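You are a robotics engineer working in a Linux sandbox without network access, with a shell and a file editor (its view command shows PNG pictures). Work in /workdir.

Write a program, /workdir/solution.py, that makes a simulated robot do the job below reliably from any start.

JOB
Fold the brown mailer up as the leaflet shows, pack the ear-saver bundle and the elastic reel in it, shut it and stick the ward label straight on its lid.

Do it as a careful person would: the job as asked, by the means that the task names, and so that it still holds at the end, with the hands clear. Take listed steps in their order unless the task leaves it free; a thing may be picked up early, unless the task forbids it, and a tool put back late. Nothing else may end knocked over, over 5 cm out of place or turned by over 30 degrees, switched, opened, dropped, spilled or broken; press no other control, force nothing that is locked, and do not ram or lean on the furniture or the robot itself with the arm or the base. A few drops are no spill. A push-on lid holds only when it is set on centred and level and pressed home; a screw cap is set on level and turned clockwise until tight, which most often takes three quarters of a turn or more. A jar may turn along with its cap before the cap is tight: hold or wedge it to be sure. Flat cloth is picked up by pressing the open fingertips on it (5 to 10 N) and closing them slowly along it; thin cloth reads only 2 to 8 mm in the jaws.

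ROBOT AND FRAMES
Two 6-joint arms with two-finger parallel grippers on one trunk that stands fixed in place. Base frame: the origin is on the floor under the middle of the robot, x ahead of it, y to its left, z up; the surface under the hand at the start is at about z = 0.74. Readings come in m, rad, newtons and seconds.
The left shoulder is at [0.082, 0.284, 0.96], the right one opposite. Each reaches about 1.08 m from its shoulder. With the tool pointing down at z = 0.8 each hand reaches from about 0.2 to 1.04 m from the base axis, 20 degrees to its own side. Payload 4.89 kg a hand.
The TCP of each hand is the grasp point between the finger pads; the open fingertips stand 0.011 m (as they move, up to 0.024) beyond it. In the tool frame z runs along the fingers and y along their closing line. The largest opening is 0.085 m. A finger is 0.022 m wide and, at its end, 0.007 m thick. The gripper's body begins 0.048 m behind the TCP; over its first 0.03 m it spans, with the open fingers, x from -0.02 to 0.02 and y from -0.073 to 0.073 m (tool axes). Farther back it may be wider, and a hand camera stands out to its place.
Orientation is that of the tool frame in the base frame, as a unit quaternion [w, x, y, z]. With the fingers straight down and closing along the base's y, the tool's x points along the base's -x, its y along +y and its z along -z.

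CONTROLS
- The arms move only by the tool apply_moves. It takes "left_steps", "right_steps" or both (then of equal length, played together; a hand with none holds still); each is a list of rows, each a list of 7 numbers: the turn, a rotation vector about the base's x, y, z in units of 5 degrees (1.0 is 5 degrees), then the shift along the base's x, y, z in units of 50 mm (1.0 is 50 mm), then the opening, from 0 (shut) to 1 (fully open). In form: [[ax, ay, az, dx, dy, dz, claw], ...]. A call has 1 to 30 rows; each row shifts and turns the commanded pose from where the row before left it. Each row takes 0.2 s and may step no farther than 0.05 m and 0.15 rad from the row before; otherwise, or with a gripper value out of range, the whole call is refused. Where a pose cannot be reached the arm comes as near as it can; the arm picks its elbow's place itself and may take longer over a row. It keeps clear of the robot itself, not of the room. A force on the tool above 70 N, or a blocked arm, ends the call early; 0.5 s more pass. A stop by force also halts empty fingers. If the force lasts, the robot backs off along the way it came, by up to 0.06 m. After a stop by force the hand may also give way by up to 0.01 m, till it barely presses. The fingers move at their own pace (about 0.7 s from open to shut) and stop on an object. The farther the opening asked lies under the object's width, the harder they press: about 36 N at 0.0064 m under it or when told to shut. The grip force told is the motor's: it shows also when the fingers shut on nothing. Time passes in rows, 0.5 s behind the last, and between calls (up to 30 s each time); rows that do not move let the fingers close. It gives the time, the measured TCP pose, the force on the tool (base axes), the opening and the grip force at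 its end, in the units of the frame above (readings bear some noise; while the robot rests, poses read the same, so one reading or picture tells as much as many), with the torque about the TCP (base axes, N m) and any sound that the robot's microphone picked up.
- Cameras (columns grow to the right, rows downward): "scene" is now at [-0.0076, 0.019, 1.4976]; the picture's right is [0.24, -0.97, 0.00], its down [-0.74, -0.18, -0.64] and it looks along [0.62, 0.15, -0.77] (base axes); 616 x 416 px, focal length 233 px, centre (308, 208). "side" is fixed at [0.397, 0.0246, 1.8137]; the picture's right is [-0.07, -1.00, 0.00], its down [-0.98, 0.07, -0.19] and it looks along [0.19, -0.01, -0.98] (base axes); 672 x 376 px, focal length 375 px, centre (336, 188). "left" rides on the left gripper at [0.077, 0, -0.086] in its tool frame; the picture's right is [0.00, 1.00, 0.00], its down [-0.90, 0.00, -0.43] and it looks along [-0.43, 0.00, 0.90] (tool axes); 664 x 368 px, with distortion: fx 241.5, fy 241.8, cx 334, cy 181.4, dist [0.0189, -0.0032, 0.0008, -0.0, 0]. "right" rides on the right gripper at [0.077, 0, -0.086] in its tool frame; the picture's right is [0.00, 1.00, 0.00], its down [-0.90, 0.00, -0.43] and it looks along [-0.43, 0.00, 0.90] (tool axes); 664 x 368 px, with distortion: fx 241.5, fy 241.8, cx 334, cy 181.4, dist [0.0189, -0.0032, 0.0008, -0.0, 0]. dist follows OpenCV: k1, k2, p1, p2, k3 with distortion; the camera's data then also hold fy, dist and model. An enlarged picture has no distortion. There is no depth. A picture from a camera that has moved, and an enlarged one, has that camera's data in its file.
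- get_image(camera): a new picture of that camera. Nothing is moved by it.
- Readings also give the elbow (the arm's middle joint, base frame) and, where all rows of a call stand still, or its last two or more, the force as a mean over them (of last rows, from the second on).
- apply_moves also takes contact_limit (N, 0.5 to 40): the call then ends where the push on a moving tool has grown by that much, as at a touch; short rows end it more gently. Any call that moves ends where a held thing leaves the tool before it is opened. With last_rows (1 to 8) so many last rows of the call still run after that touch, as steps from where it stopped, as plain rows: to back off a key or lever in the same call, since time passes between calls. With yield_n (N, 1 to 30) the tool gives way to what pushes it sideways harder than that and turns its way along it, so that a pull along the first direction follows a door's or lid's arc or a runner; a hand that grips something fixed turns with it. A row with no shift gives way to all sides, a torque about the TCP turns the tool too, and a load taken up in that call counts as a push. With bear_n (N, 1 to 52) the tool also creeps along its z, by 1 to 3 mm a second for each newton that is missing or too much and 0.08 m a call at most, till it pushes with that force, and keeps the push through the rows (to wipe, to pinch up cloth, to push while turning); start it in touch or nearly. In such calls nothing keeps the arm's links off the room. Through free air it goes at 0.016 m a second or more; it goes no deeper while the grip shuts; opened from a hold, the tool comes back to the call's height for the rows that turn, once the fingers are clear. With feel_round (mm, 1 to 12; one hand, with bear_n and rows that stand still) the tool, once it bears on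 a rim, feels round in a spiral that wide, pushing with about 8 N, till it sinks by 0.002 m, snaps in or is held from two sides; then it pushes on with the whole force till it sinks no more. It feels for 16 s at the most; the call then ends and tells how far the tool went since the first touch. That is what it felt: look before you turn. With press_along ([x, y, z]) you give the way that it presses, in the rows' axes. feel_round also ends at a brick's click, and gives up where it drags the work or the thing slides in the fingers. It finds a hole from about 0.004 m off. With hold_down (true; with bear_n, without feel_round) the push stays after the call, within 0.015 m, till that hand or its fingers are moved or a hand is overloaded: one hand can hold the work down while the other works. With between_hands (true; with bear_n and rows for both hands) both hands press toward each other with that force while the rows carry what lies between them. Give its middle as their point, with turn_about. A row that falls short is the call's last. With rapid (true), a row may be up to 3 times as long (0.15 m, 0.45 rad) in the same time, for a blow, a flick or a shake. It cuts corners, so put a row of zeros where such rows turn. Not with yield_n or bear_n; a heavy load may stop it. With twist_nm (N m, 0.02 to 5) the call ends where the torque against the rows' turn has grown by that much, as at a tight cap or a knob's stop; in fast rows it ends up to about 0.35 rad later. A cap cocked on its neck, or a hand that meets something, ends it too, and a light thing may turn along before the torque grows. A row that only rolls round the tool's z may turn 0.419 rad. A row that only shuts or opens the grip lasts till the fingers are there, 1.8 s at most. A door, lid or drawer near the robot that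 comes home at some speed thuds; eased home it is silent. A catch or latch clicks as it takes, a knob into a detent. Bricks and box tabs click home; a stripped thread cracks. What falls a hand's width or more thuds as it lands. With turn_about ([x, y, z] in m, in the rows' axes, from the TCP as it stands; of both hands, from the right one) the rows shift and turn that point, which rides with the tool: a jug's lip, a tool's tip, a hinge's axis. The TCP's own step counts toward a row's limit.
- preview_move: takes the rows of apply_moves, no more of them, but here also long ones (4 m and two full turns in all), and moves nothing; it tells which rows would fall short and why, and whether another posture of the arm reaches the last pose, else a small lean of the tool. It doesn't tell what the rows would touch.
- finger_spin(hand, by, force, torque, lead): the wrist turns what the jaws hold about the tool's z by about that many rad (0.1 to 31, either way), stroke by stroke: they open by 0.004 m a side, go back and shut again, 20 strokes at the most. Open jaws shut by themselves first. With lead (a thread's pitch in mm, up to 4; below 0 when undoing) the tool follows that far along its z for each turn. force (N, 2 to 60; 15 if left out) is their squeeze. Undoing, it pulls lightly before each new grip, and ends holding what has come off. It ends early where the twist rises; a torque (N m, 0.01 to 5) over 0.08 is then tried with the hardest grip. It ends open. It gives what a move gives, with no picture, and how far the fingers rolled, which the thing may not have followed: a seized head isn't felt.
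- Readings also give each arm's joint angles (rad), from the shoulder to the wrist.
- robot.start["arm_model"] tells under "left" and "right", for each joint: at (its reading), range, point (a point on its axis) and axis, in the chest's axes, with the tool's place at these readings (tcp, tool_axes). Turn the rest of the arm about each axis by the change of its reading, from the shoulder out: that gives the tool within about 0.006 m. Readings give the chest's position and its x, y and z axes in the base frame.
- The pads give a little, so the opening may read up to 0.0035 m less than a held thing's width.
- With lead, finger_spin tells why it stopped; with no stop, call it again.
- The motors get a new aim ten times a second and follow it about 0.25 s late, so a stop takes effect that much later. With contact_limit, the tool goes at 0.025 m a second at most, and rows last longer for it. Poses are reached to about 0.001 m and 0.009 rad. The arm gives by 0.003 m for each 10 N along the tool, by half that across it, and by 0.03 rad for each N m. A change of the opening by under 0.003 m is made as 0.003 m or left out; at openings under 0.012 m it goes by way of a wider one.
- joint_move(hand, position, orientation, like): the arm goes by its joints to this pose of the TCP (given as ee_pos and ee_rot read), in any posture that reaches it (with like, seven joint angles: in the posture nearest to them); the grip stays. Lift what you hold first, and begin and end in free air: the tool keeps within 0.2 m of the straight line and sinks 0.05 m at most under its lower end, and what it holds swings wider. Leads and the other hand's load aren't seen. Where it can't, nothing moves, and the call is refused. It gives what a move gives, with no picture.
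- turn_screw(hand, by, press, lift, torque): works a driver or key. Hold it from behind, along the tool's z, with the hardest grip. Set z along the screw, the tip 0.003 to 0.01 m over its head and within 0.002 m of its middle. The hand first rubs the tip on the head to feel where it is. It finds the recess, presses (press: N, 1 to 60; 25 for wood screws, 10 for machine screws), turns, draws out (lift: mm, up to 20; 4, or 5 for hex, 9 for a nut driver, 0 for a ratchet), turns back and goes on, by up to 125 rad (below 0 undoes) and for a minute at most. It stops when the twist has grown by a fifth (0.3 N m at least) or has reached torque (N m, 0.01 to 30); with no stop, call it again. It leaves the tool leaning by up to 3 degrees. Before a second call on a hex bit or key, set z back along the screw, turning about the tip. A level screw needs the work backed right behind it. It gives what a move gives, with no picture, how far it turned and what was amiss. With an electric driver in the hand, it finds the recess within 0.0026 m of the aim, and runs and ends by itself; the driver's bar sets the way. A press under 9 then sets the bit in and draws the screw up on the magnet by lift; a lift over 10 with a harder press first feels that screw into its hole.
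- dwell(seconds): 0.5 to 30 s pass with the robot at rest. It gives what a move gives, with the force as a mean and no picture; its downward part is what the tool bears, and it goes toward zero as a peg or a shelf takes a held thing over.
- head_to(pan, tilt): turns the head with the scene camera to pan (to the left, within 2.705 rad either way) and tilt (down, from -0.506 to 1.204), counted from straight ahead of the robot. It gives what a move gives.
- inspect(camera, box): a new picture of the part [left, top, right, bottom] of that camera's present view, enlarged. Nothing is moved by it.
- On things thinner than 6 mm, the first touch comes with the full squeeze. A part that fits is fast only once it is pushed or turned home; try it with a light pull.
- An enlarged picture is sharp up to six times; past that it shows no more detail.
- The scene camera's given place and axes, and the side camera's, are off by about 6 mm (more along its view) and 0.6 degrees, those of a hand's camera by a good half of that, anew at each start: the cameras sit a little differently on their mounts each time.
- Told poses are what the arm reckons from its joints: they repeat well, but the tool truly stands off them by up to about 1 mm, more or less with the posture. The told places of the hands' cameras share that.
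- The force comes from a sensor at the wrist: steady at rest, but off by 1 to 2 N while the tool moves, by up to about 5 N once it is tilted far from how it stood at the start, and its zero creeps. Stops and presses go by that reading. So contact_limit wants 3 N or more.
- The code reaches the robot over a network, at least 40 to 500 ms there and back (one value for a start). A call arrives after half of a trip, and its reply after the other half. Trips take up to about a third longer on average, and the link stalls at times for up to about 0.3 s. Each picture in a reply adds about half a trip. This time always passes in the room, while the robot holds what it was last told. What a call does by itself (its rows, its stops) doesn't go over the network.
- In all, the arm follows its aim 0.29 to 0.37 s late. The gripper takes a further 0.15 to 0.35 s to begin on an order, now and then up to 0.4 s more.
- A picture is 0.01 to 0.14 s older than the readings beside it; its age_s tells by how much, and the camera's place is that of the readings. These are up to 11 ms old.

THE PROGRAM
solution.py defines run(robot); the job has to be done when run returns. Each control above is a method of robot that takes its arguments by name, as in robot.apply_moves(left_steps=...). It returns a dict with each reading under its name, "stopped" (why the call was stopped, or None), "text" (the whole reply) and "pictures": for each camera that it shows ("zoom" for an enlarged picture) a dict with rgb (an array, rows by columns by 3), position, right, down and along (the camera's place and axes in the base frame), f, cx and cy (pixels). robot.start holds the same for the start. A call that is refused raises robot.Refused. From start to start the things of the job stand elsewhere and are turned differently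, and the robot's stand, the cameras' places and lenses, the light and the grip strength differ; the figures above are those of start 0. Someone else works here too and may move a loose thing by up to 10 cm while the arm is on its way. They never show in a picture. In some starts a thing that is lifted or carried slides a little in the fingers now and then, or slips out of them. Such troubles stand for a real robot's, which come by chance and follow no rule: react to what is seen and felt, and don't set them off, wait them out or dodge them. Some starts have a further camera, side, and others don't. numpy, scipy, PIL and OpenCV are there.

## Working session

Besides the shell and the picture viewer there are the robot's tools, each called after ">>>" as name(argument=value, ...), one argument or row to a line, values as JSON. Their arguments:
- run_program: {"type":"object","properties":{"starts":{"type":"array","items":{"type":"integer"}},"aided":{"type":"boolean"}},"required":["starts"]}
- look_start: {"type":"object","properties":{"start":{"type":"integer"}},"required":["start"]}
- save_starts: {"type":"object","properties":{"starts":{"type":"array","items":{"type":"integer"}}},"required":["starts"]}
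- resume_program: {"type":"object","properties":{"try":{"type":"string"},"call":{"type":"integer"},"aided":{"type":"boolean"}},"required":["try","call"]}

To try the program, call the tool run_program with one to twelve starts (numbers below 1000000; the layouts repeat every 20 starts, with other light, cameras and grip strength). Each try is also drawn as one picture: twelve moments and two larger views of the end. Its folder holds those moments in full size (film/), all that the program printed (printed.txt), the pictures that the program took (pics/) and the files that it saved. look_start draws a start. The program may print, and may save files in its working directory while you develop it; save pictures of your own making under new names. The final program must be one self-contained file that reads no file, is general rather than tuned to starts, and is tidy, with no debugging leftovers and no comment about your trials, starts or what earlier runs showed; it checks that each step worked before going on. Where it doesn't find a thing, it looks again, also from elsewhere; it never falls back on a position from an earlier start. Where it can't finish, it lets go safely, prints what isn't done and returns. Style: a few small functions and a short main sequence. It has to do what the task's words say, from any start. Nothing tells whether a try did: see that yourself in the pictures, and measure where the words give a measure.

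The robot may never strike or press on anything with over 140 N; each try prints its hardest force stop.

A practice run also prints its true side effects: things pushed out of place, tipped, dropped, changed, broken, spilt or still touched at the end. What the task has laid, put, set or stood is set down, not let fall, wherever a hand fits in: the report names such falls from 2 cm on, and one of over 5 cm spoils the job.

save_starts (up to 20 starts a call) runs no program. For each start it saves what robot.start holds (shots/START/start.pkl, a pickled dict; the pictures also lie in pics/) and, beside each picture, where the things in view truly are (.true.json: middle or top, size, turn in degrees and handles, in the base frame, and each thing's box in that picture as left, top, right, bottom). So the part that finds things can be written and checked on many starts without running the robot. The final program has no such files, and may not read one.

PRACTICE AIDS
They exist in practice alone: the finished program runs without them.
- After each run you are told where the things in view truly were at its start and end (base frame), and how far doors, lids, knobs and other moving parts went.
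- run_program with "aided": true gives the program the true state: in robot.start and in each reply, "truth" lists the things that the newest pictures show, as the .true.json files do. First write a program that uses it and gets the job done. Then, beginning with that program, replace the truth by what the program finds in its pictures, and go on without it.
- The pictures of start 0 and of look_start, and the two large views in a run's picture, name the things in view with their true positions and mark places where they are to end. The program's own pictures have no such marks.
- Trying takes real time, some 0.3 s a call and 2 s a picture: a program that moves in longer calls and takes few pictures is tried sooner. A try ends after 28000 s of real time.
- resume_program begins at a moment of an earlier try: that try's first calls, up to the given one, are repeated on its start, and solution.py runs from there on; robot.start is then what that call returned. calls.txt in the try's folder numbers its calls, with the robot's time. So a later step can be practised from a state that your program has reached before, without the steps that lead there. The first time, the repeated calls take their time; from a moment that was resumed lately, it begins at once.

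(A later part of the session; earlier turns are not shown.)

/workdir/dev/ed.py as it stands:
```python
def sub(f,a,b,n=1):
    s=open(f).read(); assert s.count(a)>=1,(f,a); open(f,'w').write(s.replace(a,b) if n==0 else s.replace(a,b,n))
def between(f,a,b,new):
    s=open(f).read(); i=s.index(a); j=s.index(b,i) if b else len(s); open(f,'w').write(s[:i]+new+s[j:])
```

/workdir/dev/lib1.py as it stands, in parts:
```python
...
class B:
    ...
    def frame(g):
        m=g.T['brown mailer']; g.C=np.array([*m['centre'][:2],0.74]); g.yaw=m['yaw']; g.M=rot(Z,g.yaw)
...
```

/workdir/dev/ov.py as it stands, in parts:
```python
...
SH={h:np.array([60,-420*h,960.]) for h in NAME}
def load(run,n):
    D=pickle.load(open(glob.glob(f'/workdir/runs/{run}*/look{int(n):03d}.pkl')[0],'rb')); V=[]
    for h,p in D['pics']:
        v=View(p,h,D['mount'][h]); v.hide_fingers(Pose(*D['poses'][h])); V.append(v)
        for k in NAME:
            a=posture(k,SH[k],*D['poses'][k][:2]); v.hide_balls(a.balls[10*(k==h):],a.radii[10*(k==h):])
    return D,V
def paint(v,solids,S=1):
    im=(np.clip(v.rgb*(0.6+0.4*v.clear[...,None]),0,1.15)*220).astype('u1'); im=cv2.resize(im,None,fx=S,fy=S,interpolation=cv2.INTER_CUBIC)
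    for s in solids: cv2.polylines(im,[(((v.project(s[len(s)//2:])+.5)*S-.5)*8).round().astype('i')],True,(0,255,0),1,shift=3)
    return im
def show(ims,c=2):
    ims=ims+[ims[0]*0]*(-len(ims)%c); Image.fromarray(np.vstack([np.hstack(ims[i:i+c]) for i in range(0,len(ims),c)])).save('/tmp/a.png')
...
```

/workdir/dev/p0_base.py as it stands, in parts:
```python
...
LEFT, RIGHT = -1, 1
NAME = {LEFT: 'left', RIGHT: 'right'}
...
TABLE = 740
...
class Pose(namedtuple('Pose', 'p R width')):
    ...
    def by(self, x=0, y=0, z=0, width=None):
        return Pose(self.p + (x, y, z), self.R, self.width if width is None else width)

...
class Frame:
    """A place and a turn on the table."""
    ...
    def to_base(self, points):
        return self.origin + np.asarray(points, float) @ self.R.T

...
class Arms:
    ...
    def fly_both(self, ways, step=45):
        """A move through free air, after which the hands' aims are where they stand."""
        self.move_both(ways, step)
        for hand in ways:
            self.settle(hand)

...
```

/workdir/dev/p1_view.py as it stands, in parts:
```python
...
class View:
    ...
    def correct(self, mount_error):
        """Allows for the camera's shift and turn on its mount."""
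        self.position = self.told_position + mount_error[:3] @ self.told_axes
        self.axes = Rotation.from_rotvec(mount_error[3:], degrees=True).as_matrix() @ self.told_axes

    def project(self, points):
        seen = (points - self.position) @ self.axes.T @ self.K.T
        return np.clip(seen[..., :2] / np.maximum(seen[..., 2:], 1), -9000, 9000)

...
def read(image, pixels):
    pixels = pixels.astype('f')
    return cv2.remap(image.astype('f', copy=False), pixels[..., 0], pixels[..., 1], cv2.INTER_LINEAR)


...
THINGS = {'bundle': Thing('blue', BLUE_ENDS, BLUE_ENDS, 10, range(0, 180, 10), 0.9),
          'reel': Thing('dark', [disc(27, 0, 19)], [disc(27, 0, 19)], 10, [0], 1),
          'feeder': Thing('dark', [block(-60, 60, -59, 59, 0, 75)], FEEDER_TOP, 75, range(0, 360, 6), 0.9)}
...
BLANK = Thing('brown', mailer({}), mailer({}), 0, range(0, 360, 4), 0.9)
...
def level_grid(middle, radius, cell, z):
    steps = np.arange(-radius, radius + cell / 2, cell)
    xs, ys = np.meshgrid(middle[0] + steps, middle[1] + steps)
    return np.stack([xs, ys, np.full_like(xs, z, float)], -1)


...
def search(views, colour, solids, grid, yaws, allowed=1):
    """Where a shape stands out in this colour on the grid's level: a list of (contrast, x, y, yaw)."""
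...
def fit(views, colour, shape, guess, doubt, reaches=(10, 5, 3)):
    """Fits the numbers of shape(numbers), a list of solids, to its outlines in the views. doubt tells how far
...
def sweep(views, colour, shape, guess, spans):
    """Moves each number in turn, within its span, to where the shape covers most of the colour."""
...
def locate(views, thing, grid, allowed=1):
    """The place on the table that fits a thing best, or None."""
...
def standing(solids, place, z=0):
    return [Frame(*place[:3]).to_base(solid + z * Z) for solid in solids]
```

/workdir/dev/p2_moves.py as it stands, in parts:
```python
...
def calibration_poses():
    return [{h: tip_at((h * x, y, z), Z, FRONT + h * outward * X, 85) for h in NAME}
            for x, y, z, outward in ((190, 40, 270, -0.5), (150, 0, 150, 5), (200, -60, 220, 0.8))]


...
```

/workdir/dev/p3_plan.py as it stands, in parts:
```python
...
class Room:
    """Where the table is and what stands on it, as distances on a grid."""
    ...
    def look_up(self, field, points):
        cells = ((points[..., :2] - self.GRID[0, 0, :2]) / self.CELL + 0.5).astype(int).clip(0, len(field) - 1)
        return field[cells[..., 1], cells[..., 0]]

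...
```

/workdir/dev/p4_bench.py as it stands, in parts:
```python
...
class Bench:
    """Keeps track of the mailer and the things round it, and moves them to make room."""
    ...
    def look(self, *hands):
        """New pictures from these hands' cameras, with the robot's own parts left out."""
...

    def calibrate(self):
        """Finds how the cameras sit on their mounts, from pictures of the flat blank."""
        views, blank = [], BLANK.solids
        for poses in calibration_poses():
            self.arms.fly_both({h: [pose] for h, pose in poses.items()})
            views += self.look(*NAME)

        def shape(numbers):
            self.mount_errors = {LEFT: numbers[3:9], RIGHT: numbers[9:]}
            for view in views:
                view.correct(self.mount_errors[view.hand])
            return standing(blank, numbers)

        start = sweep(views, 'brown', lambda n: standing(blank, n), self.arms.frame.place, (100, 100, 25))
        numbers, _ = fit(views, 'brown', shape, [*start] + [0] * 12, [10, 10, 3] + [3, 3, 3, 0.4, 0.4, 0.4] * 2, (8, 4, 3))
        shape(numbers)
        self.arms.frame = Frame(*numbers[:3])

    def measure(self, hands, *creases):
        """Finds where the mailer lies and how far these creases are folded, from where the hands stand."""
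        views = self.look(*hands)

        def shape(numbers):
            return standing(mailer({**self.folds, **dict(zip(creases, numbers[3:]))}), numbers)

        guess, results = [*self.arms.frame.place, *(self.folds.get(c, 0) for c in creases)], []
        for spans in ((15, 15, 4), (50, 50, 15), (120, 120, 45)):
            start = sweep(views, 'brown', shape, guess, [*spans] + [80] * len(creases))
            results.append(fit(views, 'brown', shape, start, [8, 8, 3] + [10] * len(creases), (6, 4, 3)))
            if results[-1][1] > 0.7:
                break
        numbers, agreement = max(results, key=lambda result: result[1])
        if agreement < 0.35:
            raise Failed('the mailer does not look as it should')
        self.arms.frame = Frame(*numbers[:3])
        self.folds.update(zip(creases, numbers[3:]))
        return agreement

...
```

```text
truly, at the start (base frame, m): brown mailer middle [0.359, -0.42, 0.741], turned -101.0 degrees; ear-saver bundle middle [0.278, -0.131, 0.749], turned 75.0 degrees; brown mailer inside top [0.363, -0.421, 0.743], turned -101.0 degrees; elastic reel middle [0.436, -0.109, 0.749], turned -175.0 degrees; ward label middle [0.363, -0.816, 0.815], turned -101.0 degrees; brown mailer back wall middle [0.445, -0.436, 0.741], turned to -0.0 degrees (shut 90.0, open 0.0); brown mailer lid middle [0.53, -0.452, 0.741], turned to -0.0 degrees (shut 90.0, open 0.0); brown mailer right back ear middle [0.421, -0.559, 0.741], turned to 0.0 degrees (shut 90.0, open 0.0); brown mailer right lid wing middle [0.509, -0.566, 0.741], turned to 0.0 degrees (shut 90.0, open 0.0); brown mailer right outer wall middle [0.334, -0.553, 0.741], turned to -0.0 degrees (shut 90.0, open 0.0); brown mailer tuck flap middle [0.612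, -0.468, 0.741], turned to -0.0 degrees (shut 90.0, open 0.0); brown mailer left back ear middle [0.467, -0.313, 0.741], turned to 0.0 degrees (shut 90.0, open 0.0); brown mailer right wall top middle [0.327, -0.587, 0.741], turned to 0.0 degrees (shut 90.0, open 0.0); brown mailer left lid wing middle [0.552, -0.339, 0.741], turned to 0.0 degrees (shut 90.0, open 0.0); brown mailer front wall middle [0.273, -0.404, 0.741], turned to 0.0 degrees (shut 90.0, open 0.0); brown mailer right inner wall middle [0.321, -0.62, 0.741], turned to 0.0 degrees (shut 90.0, open 0.0)
truly, at the end (base frame, m): brown mailer middle [0.402, -0.253, 0.752], turned -101.0 degrees; ear-saver bundle middle [0.616, -0.057, 0.749], turned -179.0 degrees; brown mailer inside top [0.406, -0.254, 0.753], turned -101.0 degrees; elastic reel middle [0.282, -0.084, 0.749], turned 25.0 degrees; ward label middle [0.363, -0.816, 0.815], turned -101.0 degrees; brown mailer front wall middle [0.346, -0.242, 0.794], turned to 76.0 degrees (shut 90.0, open 0.0); brown mailer right front ear middle [0.322, -0.365, 0.793], turned to -1.1 degrees (shut 90.0, open 0.0); brown mailer left front ear middle [0.368, -0.119, 0.793], turned to -1.1 degrees (shut 90.0, open 0.0); brown mailer right outer wall middle [0.377, -0.386, 0.752], turned to 0.2 degrees (shut 90.0, open 0.0); brown mailer back wall middle [0.488, -0.269, 0.742], turned to 10.5 degrees (shut 90.0, open 0.0); brown mailer right wall top middle [0.371, -0.42, 0.752], turned to -0.0 degrees (shut 90.0, open 0.0); brown mailer right back ear middle [0.463, -0.391, 0.742], turned to 0.4 degrees (shut 90.0, open 0.0); brown mailer left inner wall middle [0.439, -0.052, 0.752], turned to -0.0 degrees (shut 90.0, open 0.0); brown mailer left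 wall top middle [0.433, -0.086, 0.752], turned to -0.0 degrees (shut 90.0, open 0.0); brown mailer right inner wall middle [0.365, -0.454, 0.753], turned to -0.0 degrees (shut 90.0, open 0.0); brown mailer left outer wall middle [0.427, -0.12, 0.752], turned to 0.1 degrees (shut 90.0, open 0.0)
truly, parts that move: brown mailer back wall turns from 90 (shut) to 0 (open) degrees: -0 at the start, -0 to 55.1 on the way, 10.5 at the end; brown mailer lid turns from 90 (shut) to 0 (open) degrees: -0 at the start, -4.1 to 0.7 on the way, 0.3 at the end; brown mailer right back ear turns from 90 (shut) to 0 (open) degrees: 0 at the start, 0 to 0.4 on the way, 0.4 at the end; brown mailer right lid wing turns from 90 (shut) to 0 (open) degrees: 0 at the start, 0 to 0.7 on the way, 0.7 at the end; brown mailer right outer wall turns from 90 (shut) to 0 (open) degrees: -0 at the start, -0 to 1.4 on the way, 0.2 at the end; brown mailer tuck flap turns from 90 (shut) to 0 (open) degrees: -0 at the start, -0.4 to -0 on the way, -0.1 at the end; brown mailer left back ear turns from 90 (shut) to 0 (open) degrees: 0 at the start, 0 to 0.1 on the way, 0.1 at the end; brown mailer right wall top turns from 90 (shut) to 0 (open) degrees: 0 at the start, 0 to 0 on the way, -0 at the end

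start 235: the program ran to its end; ended at 39 s after 21 calls; force stops 0; side effects: none; picture: runs/057_start235/film.png
truly, at the start (base frame, m): brown mailer middle [0.704, -0.053, 0.741], turned 83.0 degrees; ear-saver bundle middle [0.589, 0.207, 0.749], turned -157.0 degrees; brown mailer inside top [0.7, -0.053, 0.743], turned 83.0 degrees; elastic reel middle [0.453, 0.218, 0.749], turned -2.0 degrees; ward label middle [0.937, -0.301, 0.815], turned -67.0 degrees; brown mailer left lid wing middle [0.516, -0.147, 0.741], turned to 0.0 degrees (shut 90.0, open 0.0); brown mailer left back ear middle [0.602, -0.167, 0.741], turned to 0.0 degrees (shut 90.0, open 0.0); brown mailer right back ear middle [0.633, 0.081, 0.741], turned to 0.0 degrees (shut 90.0, open 0.0); brown mailer right lid wing middle [0.544, 0.082, 0.741], turned to 0.0 degrees (shut 90.0, open 0.0); brown mailer right inner wall middle [0.728, 0.149, 0.741], turned to 0.0 degrees (shut 90.0, open 0.0); brown mailer right wall top middle [0.724, 0.115, 0.741], turned to 0.0 degrees (shut 90.0, open 0.0); brown mailer left inner wall middle [0.679, -0.256, 0.741], turned to 0.0 degrees (shut 90.0, open 0.0); brown mailer left wall top middle [0.683, -0.222, 0.741], turned to 0.0 degrees (shut 90.0, open 0.0); brown mailer left outer wall middle [0.687, -0.187, 0.741], turned to -0.0 degrees (shut 90.0, open 0.0); brown mailer right outer wall middle [0.72, 0.081, 0.741], turned to -0.0 degrees (shut 90.0, open 0.0); brown mailer lid middle [0.53, -0.032, 0.741], turned to -0.0 degrees (shut 90.0, open 0.0)
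truly, at the end (base frame, m): brown mailer middle [0.704, -0.053, 0.741], turned 83.0 degrees; ear-saver bundle middle [0.589, 0.207, 0.749], turned -157.0 degrees; brown mailer inside top [0.7, -0.053, 0.743], turned 83.0 degrees; elastic reel middle [0.453, 0.218, 0.749], turned -2.0 degrees; ward label middle [0.937, -0.301, 0.815], turned -67.0 degrees
truly, parts that move: brown mailer left lid wing turns from 90 (shut) to 0 (open) degrees: 0 at the start, 0 to 0 on the way, 0 at the end; brown mailer left back ear turns from 90 (shut) to 0 (open) degrees: 0 at the start, 0 to 0 on the way, 0 at the end; brown mailer right back ear turns from 90 (shut) to 0 (open) degrees: 0 at the start, 0 to 0 on the way, 0 at the end; brown mailer right lid wing turns from 90 (shut) to 0 (open) degrees: 0 at the start, 0 to 0 on the way, 0 at the end; brown mailer right inner wall turns from 90 (shut) to 0 (open) degrees: 0 at the start, 0 to 0 on the way, 0 at the end; brown mailer right wall top turns from 90 (shut) to 0 (open) degrees: 0 at the start, 0 to 0 on the way, 0 at the end; brown mailer left inner wall turns from 90 (shut) to 0 (open) degrees: 0 at the start, 0 to 0 on the way, 0 at the end; brown mailer left wall top turns from 90 (shut) to 0 (open) degrees: 0 at the start, 0 to 0 on the way, 0 at the end

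start 236: the program ran to its end; ended at 572 s after 273 calls; force stops 0; side effects: none; picture: runs/057_start236/film.png
truly, at the start (base frame, m): brown mailer middle [0.596, -0.005, 0.741], turned -34.0 degrees; ear-saver bundle middle [0.477, 0.223, 0.749], turned 88.0 degrees; brown mailer inside top [0.599, -0.002, 0.743], turned -34.0 degrees; elastic reel middle [0.654, 0.331, 0.749], turned 51.0 degrees; ward label middle [0.968, -0.222, 0.815], turned -10.0 degrees; brown mailer left lid wing middle [0.598, 0.204, 0.741], turned to 0.0 degrees (shut 90.0, open 0.0); brown mailer tuck flap middle [0.739, 0.209, 0.741], turned to -0.0 degrees (shut 90.0, open 0.0); brown mailer right front ear middle [0.652, -0.147, 0.741], turned to -0.0 degrees (shut 90.0, open 0.0); small stock carton middle [0.771, 0.544, 0.785], turned -45.0 degrees; brown mailer left back ear middle [0.541, 0.136, 0.741], turned to 0.0 degrees (shut 90.0, open 0.0); brown mailer lid middle [0.693, 0.14, 0.741], turned to -0.0 degrees (shut 90.0, open 0.0); brown mailer front wall middle [0.548, -0.078, 0.741], turned to 0.0 degrees (shut 90.0, open 0.0); brown mailer right outer wall middle [0.709, -0.08, 0.741], turned to -0.0 degrees (shut 90.0, open 0.0); brown mailer right wall top middle [0.738, -0.1, 0.741], turned to 0.0 degrees (shut 90.0, open 0.0); brown mailer right inner wall middle [0.766, -0.119, 0.741], turned to 0.0 degrees (shut 90.0, open 0.0); brown mailer back wall middle [0.645, 0.068, 0.741], turned to -0.0 degrees (shut 90.0, open 0.0)
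truly, at the end (base frame, m): ward label middle [0.968, -0.222, 0.815], turned -10.0 degrees; brown mailer left wall top middle [0.639, 0.004, 0.805], turned to 88.4 degrees (shut 90.0, open 0.0); label feeder middle [0.977, -0.175, 0.777], turned -10.0 degrees; brown mailer left outer wall middle [0.638, 0.007, 0.773], turned to 89.6 degrees (shut 90.0, open 0.0); brown mailer left lid wing middle [0.642, -0.009, 0.78], turned to 103.3 degrees (shut 90.0, open 0.0); brown mailer lid middle [0.656, -0.095, 0.802], turned to 91.3 degrees (shut 90.0, open 0.0); brown mailer front wall middle [0.6, -0.104, 0.773], turned to 89.3 degrees (shut 90.0, open 0.0); brown mailer back wall middle [0.711, -0.085, 0.773], turned to 91.1 degrees (shut 90.0, open 0.0); brown mailer right wall top middle [0.673, -0.193, 0.804], turned to 90.5 degrees (shut 90.0, open 0.0); brown mailer right outer wall middle [0.674, -0.197, 0.773], turned to 89.6 degrees (shut 90.0, open 0.0); brown mailer right lid wing middle [0.672, -0.18, 0.78], turned to 103.3 degrees (shut 90.0, open 0.0); brown mailer right inner wall middle [0.672, -0.19, 0.773], turned to 88.8 degrees (shut 90.0, open 0.0)
truly, parts that move: brown mailer left lid wing turns from 90 (shut) to 0 (open) degrees: 0 at the start, -0.1 to 172 on the way, 103.3 at the end; brown mailer tuck flap turns from 90 (shut) to 0 (open) degrees: -0 at the start, -0 to 113.2 on the way, 88.2 at the end; brown mailer right front ear turns from 90 (shut) to 0 (open) degrees: -0 at the start, -0.3 to 164.2 on the way, 89.5 at the end; brown mailer left back ear turns from 90 (shut) to 0 (open) degrees: 0 at the start, -61.5 to 152.6 on the way, 89.5 at the end; brown mailer lid turns from 90 (shut) to 0 (open) degrees: -0 at the start,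 -1.4 to 91.4 on the way, 91.3 at the end; brown mailer front wall turns from 90 (shut) to 0 (open) degrees: 0 at the start, 0 to 134.3 on the way, 89.3 at the end; brown mailer right outer wall turns from 90 (shut) to 0 (open) degrees: -0 at the start, -0 to 90.4 on the way, 89.6 at the end; brown mailer right wall top turns from 90 (shut) to 0 (open) degrees: 0 at the start, 0 to 90.8 on the way, 90.5 at the end

start 237: the program ran to its end; ended at 26 s after 21 calls; force stops 0; side effects: none; picture: runs/057_start237/film.png
truly, at the start (base frame, m): brown mailer middle [0.6, -0.079, 0.741], turned -17.0 degrees; ear-saver bundle middle [0.386, 0.08, 0.749], turned 46.0 degrees; brown mailer inside top [0.601, -0.075, 0.743], turned -17.0 degrees; elastic reel middle [0.302, 0.121, 0.749], turned -177.0 degrees; ward label middle [0.881, -0.221, 0.815], turned -31.0 degrees; brown mailer left lid wing middle [0.541, 0.122, 0.741], turned to 0.0 degrees (shut 90.0, open 0.0); brown mailer left back ear middle [0.506, 0.04, 0.741], turned to 0.0 degrees (shut 90.0, open 0.0); brown mailer lid middle [0.651, 0.087, 0.741], turned to -0.0 degrees (shut 90.0, open 0.0); brown mailer front wall middle [0.574, -0.163, 0.741], turned to 0.0 degrees (shut 90.0, open 0.0); brown mailer tuck flap middle [0.676, 0.167, 0.741], turned to -0.0 degrees (shut 90.0, open 0.0); brown mailer back wall middle [0.626, 0.005, 0.741], turned to -0.0 degrees (shut 90.0, open 0.0); brown mailer left front ear middle [0.455, -0.125, 0.741], turned to -0.0 degrees (shut 90.0, open 0.0); brown mailer right front ear middle [0.694, -0.199, 0.741], turned to -0.0 degrees (shut 90.0, open 0.0); brown mailer left outer wall middle [0.471, -0.04, 0.741], turned to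 -0.0 degrees (shut 90.0, open 0.0); brown mailer left wall top middle [0.438, -0.029, 0.741], turned to 0.0 degrees (shut 90.0, open 0.0); brown mailer left inner wall middle [0.405, -0.019, 0.741], turned to 0.0 degrees (shut 90.0, open 0.0)
truly, at the end (base frame, m): brown mailer middle [0.6, -0.079, 0.741], turned -17.0 degrees; ear-saver bundle middle [0.386, 0.08, 0.749], turned 46.0 degrees; brown mailer inside top [0.601, -0.075, 0.743], turned -17.0 degrees; elastic reel middle [0.302, 0.121, 0.749], turned -177.0 degrees; ward label middle [0.881, -0.221, 0.815], turned -31.0 degrees
truly, parts that move: brown mailer left lid wing turns from 90 (shut) to 0 (open) degrees: 0 at the start, 0 to 0 on the way, 0 at the end; brown mailer left back ear turns from 90 (shut) to 0 (open) degrees: 0 at the start, 0 to 0 on the way, 0 at the end; brown mailer lid turns from 90 (shut) to 0 (open) degrees: -0 at the start, -0 to -0 on the way, -0 at the end; brown mailer front wall turns from 90 (shut) to 0 (open) degrees: 0 at the start, 0 to 0 on the way, 0 at the end; brown mailer tuck flap turns from 90 (shut) to 0 (open) degrees: -0 at the start, -0 to -0 on the way, -0 at the end; brown mailer back wall turns from 90 (shut) to 0 (open) degrees: -0 at the start, -0 to -0 on the way, -0 at the end; brown mailer left front ear turns from 90 (shut) to 0 (open) degrees: -0 at the start, -0 to -0 on the way, -0 at the end; brown mailer right front ear turns from 90 (shut) to 0 (open) degrees: -0 at the start, -0 to -0 on the way, -0 at the end

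start 238: the program ran to its end; ended at 575 s after 264 calls; force stops 0; side effects: none; picture: runs/057_start238/film.png
truly, at the start (base frame, m): brown mailer middle [0.679, -0.145, 0.741], turned -23.0 degrees; ear-saver bundle middle [0.413, 0.127, 0.749], turned 115.0 degrees; brown mailer inside top [0.681, -0.141, 0.743], turned -23.0 degrees; elastic reel middle [0.483, 0.216, 0.749], turned 97.0 degrees; ward label middle [0.88, -0.427, 0.815], turned -16.0 degrees; brown mailer front wall middle [0.644, -0.225, 0.741], turned to 0.0 degrees (shut 90.0, open 0.0); brown mailer right front ear middle [0.759, -0.274, 0.741], turned to -0.0 degrees (shut 90.0, open 0.0); brown mailer left front ear middle [0.53, -0.174, 0.741], turned to -0.0 degrees (shut 90.0, open 0.0); brown mailer left lid wing middle [0.643, 0.062, 0.741], turned to 0.0 degrees (shut 90.0, open 0.0); brown mailer right outer wall middle [0.803, -0.198, 0.741], turned to -0.0 degrees (shut 90.0, open 0.0); brown mailer tuck flap middle [0.781, 0.092, 0.741], turned to -0.0 degrees (shut 90.0, open 0.0); brown mailer right wall top middle [0.835, -0.212, 0.741], turned to 0.0 degrees (shut 90.0, open 0.0); brown mailer left outer wall middle [0.555, -0.091, 0.741], turned to -0.0 degrees (shut 90.0, open 0.0); label feeder middle [0.893, -0.381, 0.777], turned -16.0 degrees; brown mailer lid middle [0.748, 0.016, 0.741], turned to -0.0 degrees (shut 90.0, open 0.0); brown mailer left back ear middle [0.599, -0.015, 0.741], turned to 0.0 degrees (shut 90.0, open 0.0)
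truly, at the end (base frame, m): ward label middle [0.642, -0.113, 0.804], turned -80.0 degrees; brown mailer left wall top middle [0.626, 0.006, 0.805], turned to 87.0 degrees (shut 90.0, open 0.0); brown mailer right wall top middle [0.661, -0.192, 0.804], turned to 91.8 degrees (shut 90.0, open 0.0); brown mailer left outer wall middle [0.626, 0.009, 0.773], turned to 89.6 degrees (shut 90.0, open 0.0); brown mailer right outer wall middle [0.662, -0.195, 0.773], turned to 89.6 degrees (shut 90.0, open 0.0); brown mailer left inner wall middle [0.627, 0.002, 0.774], turned to 92.3 degrees (shut 90.0, open 0.0); brown mailer left lid wing middle [0.63, -0.008, 0.78], turned to 103.2 degrees (shut 90.0, open 0.0); brown mailer right lid wing middle [0.66, -0.178, 0.78], turned to 103.2 degrees (shut 90.0, open 0.0); brown mailer right inner wall middle [0.66, -0.188, 0.773], turned to 87.5 degrees (shut 90.0, open 0.0); brown mailer lid middle [0.644, -0.093, 0.802], turned to 91.5 degrees (shut 90.0, open 0.0); brown mailer front wall middle [0.588, -0.103, 0.773], turned to 89.4 degrees (shut 90.0, open 0.0); brown mailer back wall middle [0.699, -0.083, 0.773], turned to 90.9 degrees (shut 90.0, open 0.0); label feeder middle [0.894, -0.382, 0.777], turned -15.0 degrees
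truly, parts that move: brown mailer front wall turns from 90 (shut) to 0 (open) degrees: 0 at the start, -0.4 to 134.2 on the way, 89.4 at the end; brown mailer right front ear turns from 90 (shut) to 0 (open) degrees: -0 at the start, -0.2 to 162.6 on the way, 89.5 at the end; brown mailer left front ear turns from 90 (shut) to 0 (open) degrees: -0 at the start, -0.2 to 160.1 on the way, 89.5 at the end; brown mailer left lid wing turns from 90 (shut) to 0 (open) degrees: 0 at the start, -0.1 to 172 on the way, 103.2 at the end; brown mailer right outer wall turns from 90 (shut) to 0 (open) degrees: -0 at the start, -0 to 90.4 on the way, 89.6 at the end; brown mailer tuck flap turns from 90 (shut) to 0 (open) degrees: -0 at the start, -0 to 111.2 on the way, 88.1 at the end; brown mailer right wall top turns from 90 (shut) to 0 (open) degrees: 0 at the start, 0 to 92.3 on the way, 91.8 at the end; brown mailer left outer wall turns from 90 (shut) to 0 (open) degrees: -0 at the start, -0 to 90.4 on the way, 89.6 at the end

start 239: the program ran to its end; ended at 564 s after 258 calls; force stops 0; side effects: none; picture: runs/057_start239/film.png
truly, at the start (base frame, m): brown mailer middle [0.592, -0.088, 0.741], turned -51.0 degrees; ear-saver bundle middle [0.576, 0.174, 0.749], turned -131.0 degrees; brown mailer inside top [0.595, -0.085, 0.743], turned -51.0 degrees; elastic reel middle [0.395, 0.162, 0.749], turned 111.0 degrees; ward label middle [0.859, -0.359, 0.815], turned -59.0 degrees; brown mailer left lid wing middle [0.655, 0.112, 0.741], turned to 0.0 degrees (shut 90.0, open 0.0); brown mailer left back ear middle [0.58, 0.064, 0.741], turned to 0.0 degrees (shut 90.0, open 0.0); brown mailer left inner wall middle [0.463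, 0.07, 0.741], turned to 0.0 degrees (shut 90.0, open 0.0); brown mailer left wall top middle [0.485, 0.044, 0.741], turned to 0.0 degrees (shut 90.0, open 0.0); brown mailer left outer wall middle [0.507, 0.017, 0.741], turned to -0.0 degrees (shut 90.0, open 0.0); brown mailer lid middle [0.727, 0.023, 0.741], turned to -0.0 degrees (shut 90.0, open 0.0); brown mailer right front ear middle [0.604, -0.239, 0.741], turned to -0.0 degrees (shut 90.0, open 0.0); brown mailer right inner wall middle [0.721, -0.246, 0.741], turned to 0.0 degrees (shut 90.0, open 0.0); brown mailer back wall middle [0.66, -0.032, 0.741], turned to -0.0 degrees (shut 90.0, open 0.0); brown mailer tuck flap middle [0.791, 0.075, 0.741], turned to -0.0 degrees (shut 90.0, open 0.0); brown mailer right wall top middle [0.699, -0.219, 0.741], turned to 0.0 degrees (shut 90.0, open 0.0)
truly, at the end (base frame, m): ward label middle [0.617, -0.194, 0.804], turned -74.0 degrees; brown mailer left wall top middle [0.587, -0.076, 0.804], turned to 91.7 degrees (shut 90.0, open 0.0); brown mailer right wall top middle [0.642, -0.269, 0.805], turned to 85.8 degrees (shut 90.0, open 0.0); brown mailer left outer wall middle [0.587, -0.073, 0.773], turned to 89.6 degrees (shut 90.0, open 0.0); brown mailer right outer wall middle [0.643, -0.272, 0.773], turned to 89.6 degrees (shut 90.0, open 0.0); brown mailer left lid wing middle [0.592, -0.089, 0.78], turned to 103.2 degrees (shut 90.0, open 0.0); brown mailer left inner wall middle [0.588, -0.08, 0.773], turned to 87.7 degrees (shut 90.0, open 0.0); brown mailer right inner wall middle [0.641, -0.266, 0.774], turned to 93.5 degrees (shut 90.0, open 0.0); brown mailer right lid wing middle [0.64, -0.256, 0.78], turned to 103.2 degrees (shut 90.0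, open 0.0); brown mailer lid middle [0.615, -0.173, 0.802], turned to 91.5 degrees (shut 90.0, open 0.0); brown mailer front wall middle [0.56, -0.188, 0.773], turned to 89.4 degrees (shut 90.0, open 0.0); brown mailer back wall middle [0.669, -0.157, 0.773], turned to 90.9 degrees (shut 90.0, open 0.0); label feeder middle [0.898, -0.335, 0.777], turned -61.0 degrees
truly, parts that move: brown mailer left lid wing turns from 90 (shut) to 0 (open) degrees: 0 at the start, 0 to 172 on the way, 103.2 at the end; brown mailer left back ear turns from 90 (shut) to 0 (open) degrees: 0 at the start, -61.2 to 153.1 on the way, 89.5 at the end; brown mailer left inner wall turns from 90 (shut) to 0 (open) degrees: 0 at the start, 0 to 97.7 on the way, 87.7 at the end; brown mailer left wall top turns from 90 (shut) to 0 (open) degrees: 0 at the start, 0 to 98.4 on the way, 91.7 at the end; brown mailer left outer wall turns from 90 (shut) to 0 (open) degrees: -0 at the start, -0 to 90.5 on the way, 89.6 at the end; brown mailer lid turns from 90 (shut) to 0 (open) degrees: -0 at the start, -1.3 to 91.5 on the way, 91.5 at the end; brown mailer right front ear turns from 90 (shut) to 0 (open) degrees: -0 at the start, -0.1 to 160.1 on the way, 89.5 at the end; brown mailer right inner wall turns from 90 (shut) to 0 (open) degrees: 0 at the start, 0 to 102.3 on the way, 93.5 at the end
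```

```bash
cd /workdir; dev/lq 57 | cut -c1-330
```

```text
057_start220 
  #6 find bundle NOT SEEN 
  #12 find bundle NOT SEEN 
  #18 find bundle NOT SEEN 
  #18 FAIL Failed('not all things were found') @ survey 
  #19 end err[-655.0 -120.0 -78.0]
057_start224 |0:7 d  [580 90 261] -1 
  #119 FAIL Failed('the front wall did not come up') @ fold_walls 
  #120 end bw=13 fw=75 err[-0.8 -0.3 -0.2]
057_start226 |0:7 d d d  [456 -269 262] -1 sup11,Larm11 |1:84  [427 -285 280] -1 tip15 c2 
  #184 FAIL Failed('the right side wall did not click home') @ fold_sides 
  #185 end rbe=86 riw=73 row=53 rwt=39 err[-1.2 -1.9 0.5]
057_start229 |0:7 d d d  [658 -7 247] -1 |1:84 
  #94 meas [677 -59 286] q0.49 err[-0.6 -0.2 -0.3]  [677 -59 286] -1 c2 c2 |2:165  [679 -62 286] (-1,(1,1),-1) |3:202 |4:241 
  #243 find feeder [8 5 1]err[-0.1 7.9 0.4] 
  #243 label [-0.7 -8.4 -0.6] 
  #254 label [1.3 3.9 -1.0] 
  #276 label [1.2 -0.8 -0.6] |5:277
057_start230 |0:7 d  [581 -46 337] 1 |1:64  [602 -127 284] -1 Lroom11 c2 c2 |2:156  [604 -131 283] (-1,(1,1),-1) #164 heard: thud 
  #168 inbox bundle NOT SEEN 
  #175 find bundle NOT SEEN 
  #175 find bundle NOT SEEN 
  #175 find bundle [-345 -158 -272]err[-6.9 0.3 -0.1] tilt90 
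  #180 find bundle NOT SEEN 
  #182 find bundle NOT SEEN 
  #188 find bundle NOT SEEN 
  #188 find bundle NOT SEEN 
  #188 find bundle [-346 -158 -271]err[-7.6 -0.1 0.1] tilt90 
  #190 find bundle NOT SEEN 
  #192 find bundle NOT SEEN 
  #198 find bundle NOT SEEN 
  #198 find bundle NOT SEEN 
  #198 find bundle [-339 -158 -278]err[-0.9 0.0 -6.8] tilt90 
  #200 find bundle NOT SEEN 
  #202 find bundle NOT SEEN 
  #208 find bundle NOT SEEN 
  #208 find bundle NOT SEEN 
  #208 find bundle [-345 -158 -272]err[-7.3 0.4 -0.1] tilt90 
  #210 find bundle NOT SEEN 
  #212 find bundle NOT SEEN 
  #218 find bundle NOT SEEN 
  #218 find bundle NOT SEEN 
  #218 find bundle [-346 -158 -272]err[-7.7 0.9 -0.2] tilt90 
  #220 find bundle NOT SEEN 
  #222 find bundle NOT SEEN 
  #228 find bundle NOT SEEN 
  #228 find bundle NOT SEEN 
  #228 find bundle [-346 -158 -272]err[-7.4 0.6 -0.1] tilt90 
  #230 find bundle NOT SEEN 
  #232 find bundle NOT SEEN 
  #238 find bundle NOT SEEN 
  #238 find bundle NOT SEEN 
  #238 find bundle [-346 -158 -272]err[-7.4 0.2 -0.3] tilt90 
  #238 FAIL Failed('the bundle could not be picked up') @ pack pack_item pick 
  #239 end err[-0.1 -0.1 0.5]
057_start232 |0:7 d d d  [422 -300 253] -1 Lfar10,Lroom15,Larm6,Rnear8 |1:84  [508 -213 265] -1 c2 c2 |2:165 
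  #169 find reel NOT SEEN 
  #171 find reel [-62 114 -252]err[0.4 -5.7 0.0] 
  #172 STOP in row 6 (left hand): the force on the tool passed its limit at 70 
  #172 FAIL Failed('an arm did not get there: stopped in row 6 (left hand): the force on the tool passed its limit at 70 N (the readings are from after the stop); the comma @ pack make_room clear_away pick fly fly_both move_both pla 
  #173 end err[-11.1 -7.4 2.4]
057_start233 |0:7 
  #9 find bundle [-268 -130 -184]err[5.7 1.4 0.3] 
  #11 find bundle [-267 -132 -181]err[6.3 -0.4 3.1] 
  #21 find bundle [-411 193 -258]err[-2.2 5.7 0.4] 
  #21 carried bundle [623 -57 180] 
  #23 find reel [-324 25 -258]err[0.4 5.8 -0.0] 
  #25 find reel [-325 25 -249]err[-0.6 5.5 0.0] 
  #35 find reel [-318 -141 -260]err[2.7 -4.7 0.0] 
  #35 carried reel [277 -83 0] 
  #38 meas [365 -423 259] q0.62 err[1.5 6.4 0.4] d 
  #45 meas [354 -340 263] q0.58 err[1.5 6.5 -0.2] 
  #48 meas [354 -340 263] q0.58 err[1.7 6.4 -0.2] d 
  #55 meas [411 -250 259] q0.57 err[1.8 6.6 0.6]  [411 -250 259] -1 Rnear13 
  #158 FAIL Failed('the front wall did not come up') @ fold_walls 
  #159 end bw=9 fw=76 err[-0.9 0.3 0.2]
057_start235 
  #6 find bundle NOT SEEN 
  #12 find bundle NOT SEEN 
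  #18 find bundle NOT SEEN 
  #18 FAIL Failed('not all things were found') @ survey 
  #19 end err[-704.0 53.0 -83.0]
057_start236 |0:7 d 
  #17 meas [619 -60 319] q0.45 err[1.3 -4.8 0.2] 
  #20 meas [619 -61 319] q0.48 err[1.5 -4.7 0.1] d d d d  [608 -17 265] -1 sup13 |1:104  [651 -91 280] -1 c2 c2 |2:184  [654 -95 280] (-1,(1,1),-1) |3:227 |4:267 
  #269 find feeder [7 -5 357]err[-0.1 -5.6 0.3] 
  #269 label [-1.4 3.4 -0.6] 
  #270 FAIL Failed('an arm did not get there: out of reach') @ stick_label fetch_label peel_label fly fly_both move_both play 
  #271 end llw=103 err[328.3 -24.0 69.7]
057_start237 
  #6 find bundle NOT SEEN 
  #12 find bundle NOT SEEN 
  #18 find bundle NOT SEEN 
  #18 FAIL Failed('not all things were found') @ survey 
  #19 end err[-600.0 79.0 17.0]
057_start238 |0:7 d d d  [638 -87 281] -1 sup13,Rfar13 |1:82  [634 -89 280] -1 Rroom9 c2 c2 |2:150  [638 -93 280] (-1,(1,-1),-1) 
  #154 find bundle [-254 -183 -167]err[1.6 1.0 -2.7] |3:187 |4:228 
  #230 label [3.0 4.1 0.6] 
  #241 label [-2.2 6.9 2.4] 
  #263 label [0.6 -1.3 -0.3] |5:264
057_start239 |0:7  [592 -91 309] 1 sup6,Lroom15 |1:54  [589 -190 287] -1 c2 c2 |2:135  [610 -173 286] (-1,(1,1),-1) |3:182 |4:222 
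  #224 label [-2.7 3.1 -1.5] 
  #235 label [1.5 3.9 -1.9] 
  #257 label [2.4 -0.8 -0.5] |5:258
```

```bash
cd /workdir/dev; cat > /tmp/v1.py <<'E'
exec(open('/workdir/dev/off.py').read())
ims=[]; t=THINGS['bundle']
for run in ('057_start220','057_start235','057_start237'):
    D,V=load(run,3); D2,V2=load(run,6); V+=V2; tr={**D['truth'],**D2['truth']}['ear-saver bundle']; c=np.array(tr['centre'])*1e3
    g=level_grid(c,100,3,TABLE+10)
    for cc,*guess in search(V,t.colour,t.marks,g,t.yaws)[:1]:
        pl,ag=fit(V,t.colour,lambda n:standing(t.solids,n),guess,(12,12,25),(10,8,6,4,3)); print(run,round(cc,2),round(ag,2),pl[:2]-c[:2])
    for v in V:
        p=v.project(c).astype(int)
        if 0<p[0]<664 and 0<p[1]<368:
            e=v.project(Frame(*c[:2],tr['yaw']).to_base([[-45,0,19],[45,0,19]])).astype(int).clip(0,(663,367)); print('  ',[(v.rgb[y,x].round(2).tolist(),round(float(v.blue[y,x]),2)) for x,y in e])
        p=np.clip(p,50,(614,318)); im=paint(v,[])[p[1]-50:p[1]+50,p[0]-50:p[0]+50]; b=np.dstack([(v.blue*v.clear*255).astype('u1')]*3)[p[1]-50:p[1]+50,p[0]-50:p[0]+50]
        ims.append(cv2.resize(np.hstack([im,b]),None,fx=1.5,fy=1.5))
show(ims,4)
E
python /tmp/v1.py | sed 's/000000[0-9]*//g; s/99999[0-9]*/9/g' | cut -c1-150
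```

```text
057_start220 0.47 0.42 [ 2. -6.]
   [([0.119, 0.36000001430511475, 0.7300000190734863], 1.0), ([0.17, 0.37, 0.709], 1.0)]
   [([0.189, 0.349, 0.569], 1.0), ([0.029, 0.25, 0.389], 1.0)]
057_start235 0.54 0.33 [1. 2.]
   [([0.3, 0.46, 0.779], 1.0), ([0.3, 0.46, 0.8], 1.0)]
   [([0.779, 0.829, 0.949], 0.25), ([0.639, 0.7200000286102295, 0.89], 0.56)]
   [([0.349, 0.509, 0.8500000238418579], 1.0), ([0.319, 0.509, 0.889], 1.0)]
   [([0.6700000166893005, 0.769, 0.9800000190734863], 0.67), ([0.709, 0.779, 0.93], 0.41)]
057_start237 0.45 0.33 [ 3. -1.]
   [([0.27000001072883606, 0.4, 0.639], 1.0), ([0.28, 0.409, 0.6700000166893005], 1.0)]
   [([0.579, 0.62, 0.69], 0.2), ([0.7300000190734863, 0.75, 0.8], 0.0)]
```

View /tmp/a.png

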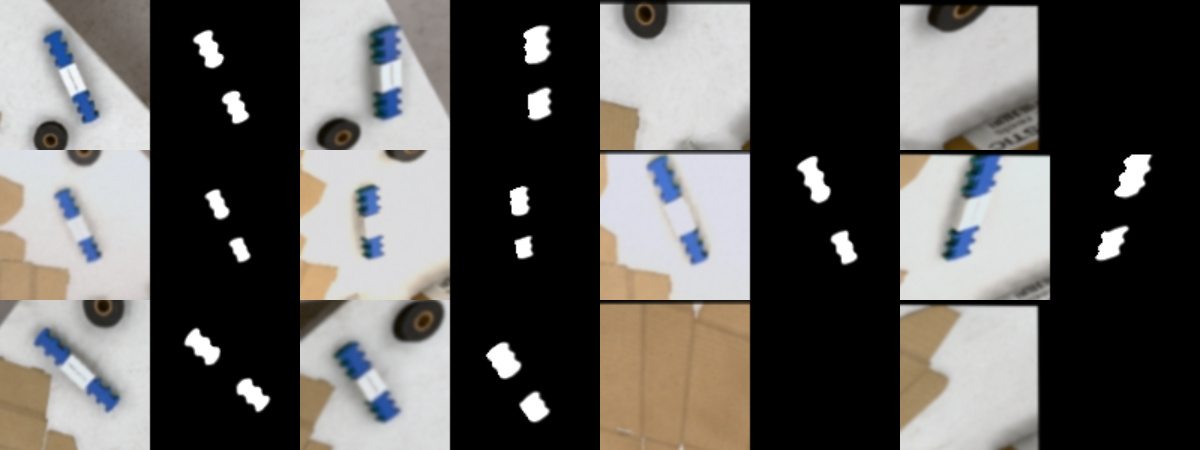

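```bash
cd /workdir/dev; cat > t11.py <<'E'
exec(open('/workdir/dev/off.py').read())
import os
for d in sys.argv[1:]:
    run=os.path.basename(d)
    try: D,V=load(run,3); D2,V2=load(run,6)
    except Exception: continue
    V+=V2; T={**D['truth'],**D2['truth']}; m=T['brown mailer']; place=np.array([m['centre'][0]*1e3,m['centre'][1]*1e3,m['yaw']]); room=Room(V,standing(BLANK.solids,place)); out=[]
    for n,tn in (('bundle','ear-saver bundle'),('reel','elastic reel'),('feeder','label feeder')):
        t=THINGS[n]; g=level_grid(place,700,3,TABLE+t.level); al=(room.look_up(room.support,g)>0)&np.any([np.linalg.norm(g-s,axis=-1)<1100 for s in SH.values()],axis=0)
        c=np.array((T.get(tn) or T['ward label'])['centre'][:2])*1e3; tr,fa=[(0,0,0)],[(0,0,0)]
        for cc,*guess in search(V,t.colour,t.marks,g,t.yaws,al):
            pl,ag=fit(V,t.colour,lambda n:standing(t.solids,n),guess,(12,12,25),(10,8,6,4,3)); e=np.linalg.norm(pl[:2]-c); (tr if e<(25 if tn in T else 70) else fa).append((cc+ag,cc,e))
        out.append('%s %.2f(%.2f)/%.2f@%.0f'%(n[0],max(tr)[0],max(tr)[1],max(fa)[0],max(fa)[2]))
    print(run[4:],*out,flush=True)
E
export OMP_NUM_THREADS=1 OPENBLAS_NUM_THREADS=1; (python t11.py ../runs/057* ../runs/049* > /tmp/o1 2>&1 & python t11.py ../runs/053* ../runs/050*  > /tmp/o2 2>&1; wait); cat /tmp/o1 /tmp/o2
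```

```text
start220 b 0.88(0.47)/0.00@0 r 1.09(0.66)/0.96@504 f 1.27(0.72)/0.85@89
start224 b 1.15(0.70)/0.62@95 r 1.44(0.74)/0.79@716 f 1.37(0.69)/0.38@796
start226 b 1.13(0.59)/0.00@0 r 1.68(0.74)/0.85@312 f 1.40(0.77)/0.69@578
start229 b 1.11(0.65)/0.00@0 r 1.36(0.72)/0.81@422 f 1.32(0.71)/0.70@116
start230 b 1.18(0.72)/0.67@94 r 1.57(0.78)/0.80@286 f 1.36(0.75)/0.91@97
start232 b 1.15(0.67)/0.00@0 r 1.43(0.70)/0.78@513 f 1.25(0.73)/0.81@116
start233 b 0.98(0.60)/0.62@92 r 1.11(0.68)/0.84@686 f 1.33(0.75)/0.83@117
start235 b 0.86(0.54)/0.00@0 r 0.00(0.00)/0.95@584 f 1.11(0.62)/0.48@96
start236 b 1.14(0.71)/0.58@90 r 1.39(0.68)/1.09@424 f 1.22(0.67)/0.66@111
start237 b 0.72(0.45)/0.00@0 r 0.85(0.48)/0.00@0 f 1.05(0.62)/0.76@744
start238 b 1.15(0.62)/0.00@0 r 1.31(0.69)/0.73@558 f 1.11(0.62)/0.77@95
start239 b 1.24(0.73)/0.76@94 r 1.47(0.75)/0.92@494 f 1.40(0.72)/0.70@860
start60 b 1.20(0.73)/0.64@90 r 1.46(0.73)/0.00@0 f 1.20(0.75)/0.81@99
start61 b 1.22(0.68)/0.67@98 r 1.45(0.73)/0.77@450 f 1.28(0.69)/0.00@0
start62 b 1.02(0.58)/0.00@0 r 1.35(0.68)/0.78@691 f 1.29(0.75)/0.63@314
start63 b 1.02(0.56)/0.80@95 r 1.22(0.64)/0.00@0 f 1.14(0.70)/0.79@481
start64 b 1.15(0.73)/0.63@87 r 1.54(0.74)/0.83@713 f 1.44(0.75)/0.58@563
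start65 b 1.26(0.71)/0.71@90 r 1.70(0.79)/0.80@389 f 1.33(0.73)/0.77@779
start68 b 0.94(0.54)/0.00@0 r 1.26(0.66)/0.71@267 f 1.18(0.68)/0.85@104
start69 b 1.20(0.69)/0.69@86 r 1.44(0.73)/0.95@422 f 1.26(0.69)/0.69@582
start71 b 1.23(0.68)/0.65@95 r 1.40(0.72)/0.85@464 f 1.28(0.75)/0.73@72
start72 b 1.24(0.69)/0.00@0 r 1.62(0.75)/0.87@500 f 1.44(0.75)/0.91@97
start40 b 1.04(0.63)/0.00@0 r 1.53(0.77)/0.00@0 f 1.35(0.77)/0.91@91
start42 b 1.11(0.68)/0.00@0 r 1.16(0.64)/0.90@418 f 1.23(0.71)/0.66@361
start43 b 1.20(0.68)/0.79@87 r 1.42(0.71)/0.74@478 f 1.01(0.68)/0.74@486
start47 b 1.13(0.74)/0.59@93 r 1.51(0.69)/0.91@188 f 1.23(0.68)/0.80@94
start53 b 1.14(0.61)/0.69@92 r 1.61(0.75)/0.86@426 f 1.28(0.83)/0.80@109
start55 b 1.13(0.71)/0.66@95 r 1.68(0.76)/0.89@746 f 1.35(0.71)/0.57@108
```

```bash
cd /workdir/dev; python - <<'E'
exec(open('ed.py').read())
between('p4_bench.py','    def calibrate(self):','    def measure(','''    def fit_mounts(self, views, place):
        """Finds how the cameras sit on their mounts, from pictures of the flat blank. Returns its place."""
        def shape(numbers):
            self.mount_errors = {LEFT: numbers[3:9], RIGHT: numbers[9:]}
            for view in views:
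                view.correct(self.mount_errors[view.hand])
            return standing(BLANK.solids, numbers)

        numbers, _ = fit(views, 'brown', shape, [*place] + [0] * 12, [10, 10, 3] + [3, 3, 3, 0.4, 0.4, 0.4] * 2, (10, 6, 4, 3))
        shape(numbers)
        return numbers[:3]

    def calibrate(self):
        """Fits the cameras' mounts and the blank's place closely, from near by."""
        views = []
        for poses in calibration_poses():
            self.arms.fly_both({h: [pose] for h, pose in poses.items()})
            views += self.look(*NAME)
        place = sweep(views, 'brown', lambda n: standing(BLANK.solids, n), self.arms.frame.place, (100, 100, 25))
        self.arms.frame = Frame(*self.fit_mounts(views, place))

''')
sub('p4_bench.py',"""                continue
            self.room = Room(views, standing(BLANK.solids, place))""","""                continue
            place = self.fit_mounts(views, place)
            self.room = Room(views, standing(BLANK.solids, place))""")
sub('t11.py',"; room=Room(V,","; b=Bench.__new__(Bench); p0=locate(V,BLANK,level_grid(place,400,5,TABLE)); p1=b.fit_mounts(V,p0); E='blank%.0f>%.0f'%(np.linalg.norm((p0-place)[:2]),np.linalg.norm((p1-place)[:2])); room=Room(V,")
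sub('t11.py',"run[4:],*out","run[9:],E,*out")
E
export OMP_NUM_THREADS=1 OPENBLAS_NUM_THREADS=1; (python t11.py ../runs/057*{220,233,235,236,237} > /tmp/o1 2>&1 & python t11.py ../runs/053*{62,63,68} ../runs/050*{42,43}  > /tmp/o2 2>&1; wait); cat /tmp/o1 /tmp/o2
cat > /tmp/v1.py <<'E'
exec(open('/workdir/dev/off.py').read())
ims=[]
for run in ('057_start235','057_start237'):
    D,V=load(run,3)
    for v in V[:1]: ims+=[paint(v,[]),np.dstack([(v.dark*v.clear*255).astype('u1')]*3)]
show(ims,2)
E
python /tmp/v1.py
```

```text
220 blank4>2 b 1.30(0.74)/0.71@92 r 1.70(0.76)/0.00@0 f 1.38(0.80)/0.93@93
233 blank5>3 b 1.24(0.66)/0.73@88 r 1.73(0.81)/0.89@678 f 1.32(0.75)/0.82@113
235 blank10>4 b 1.12(0.72)/0.56@96 r 0.00(0.00)/0.95@706 f 1.36(0.73)/0.52@101
236 blank0>4 b 1.44(0.79)/0.75@89 r 1.67(0.72)/0.88@259 f 1.35(0.73)/0.70@115
237 blank8>3 b 1.21(0.71)/0.67@90 r 1.71(0.80)/0.83@648 f 1.31(0.74)/0.65@116
62 blank4>9 b 1.15(0.73)/0.70@95 r 1.69(0.73)/0.86@685 f 1.41(0.80)/0.84@444
63 blank6>6 b 1.20(0.71)/0.82@92 r 1.64(0.72)/0.84@618 f 1.27(0.73)/0.80@99
68 blank10>4 b 1.11(0.65)/0.65@89 r 1.65(0.70)/0.65@177 f 1.29(0.71)/0.90@97
42 blank4>8 b 1.17(0.72)/0.72@90 r 1.69(0.74)/0.96@399 f 1.40(0.79)/0.76@497
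43 blank7>2 b 1.25(0.72)/0.81@95 r 1.68(0.77)/0.81@622 f 1.35(0.72)/0.81@96
```

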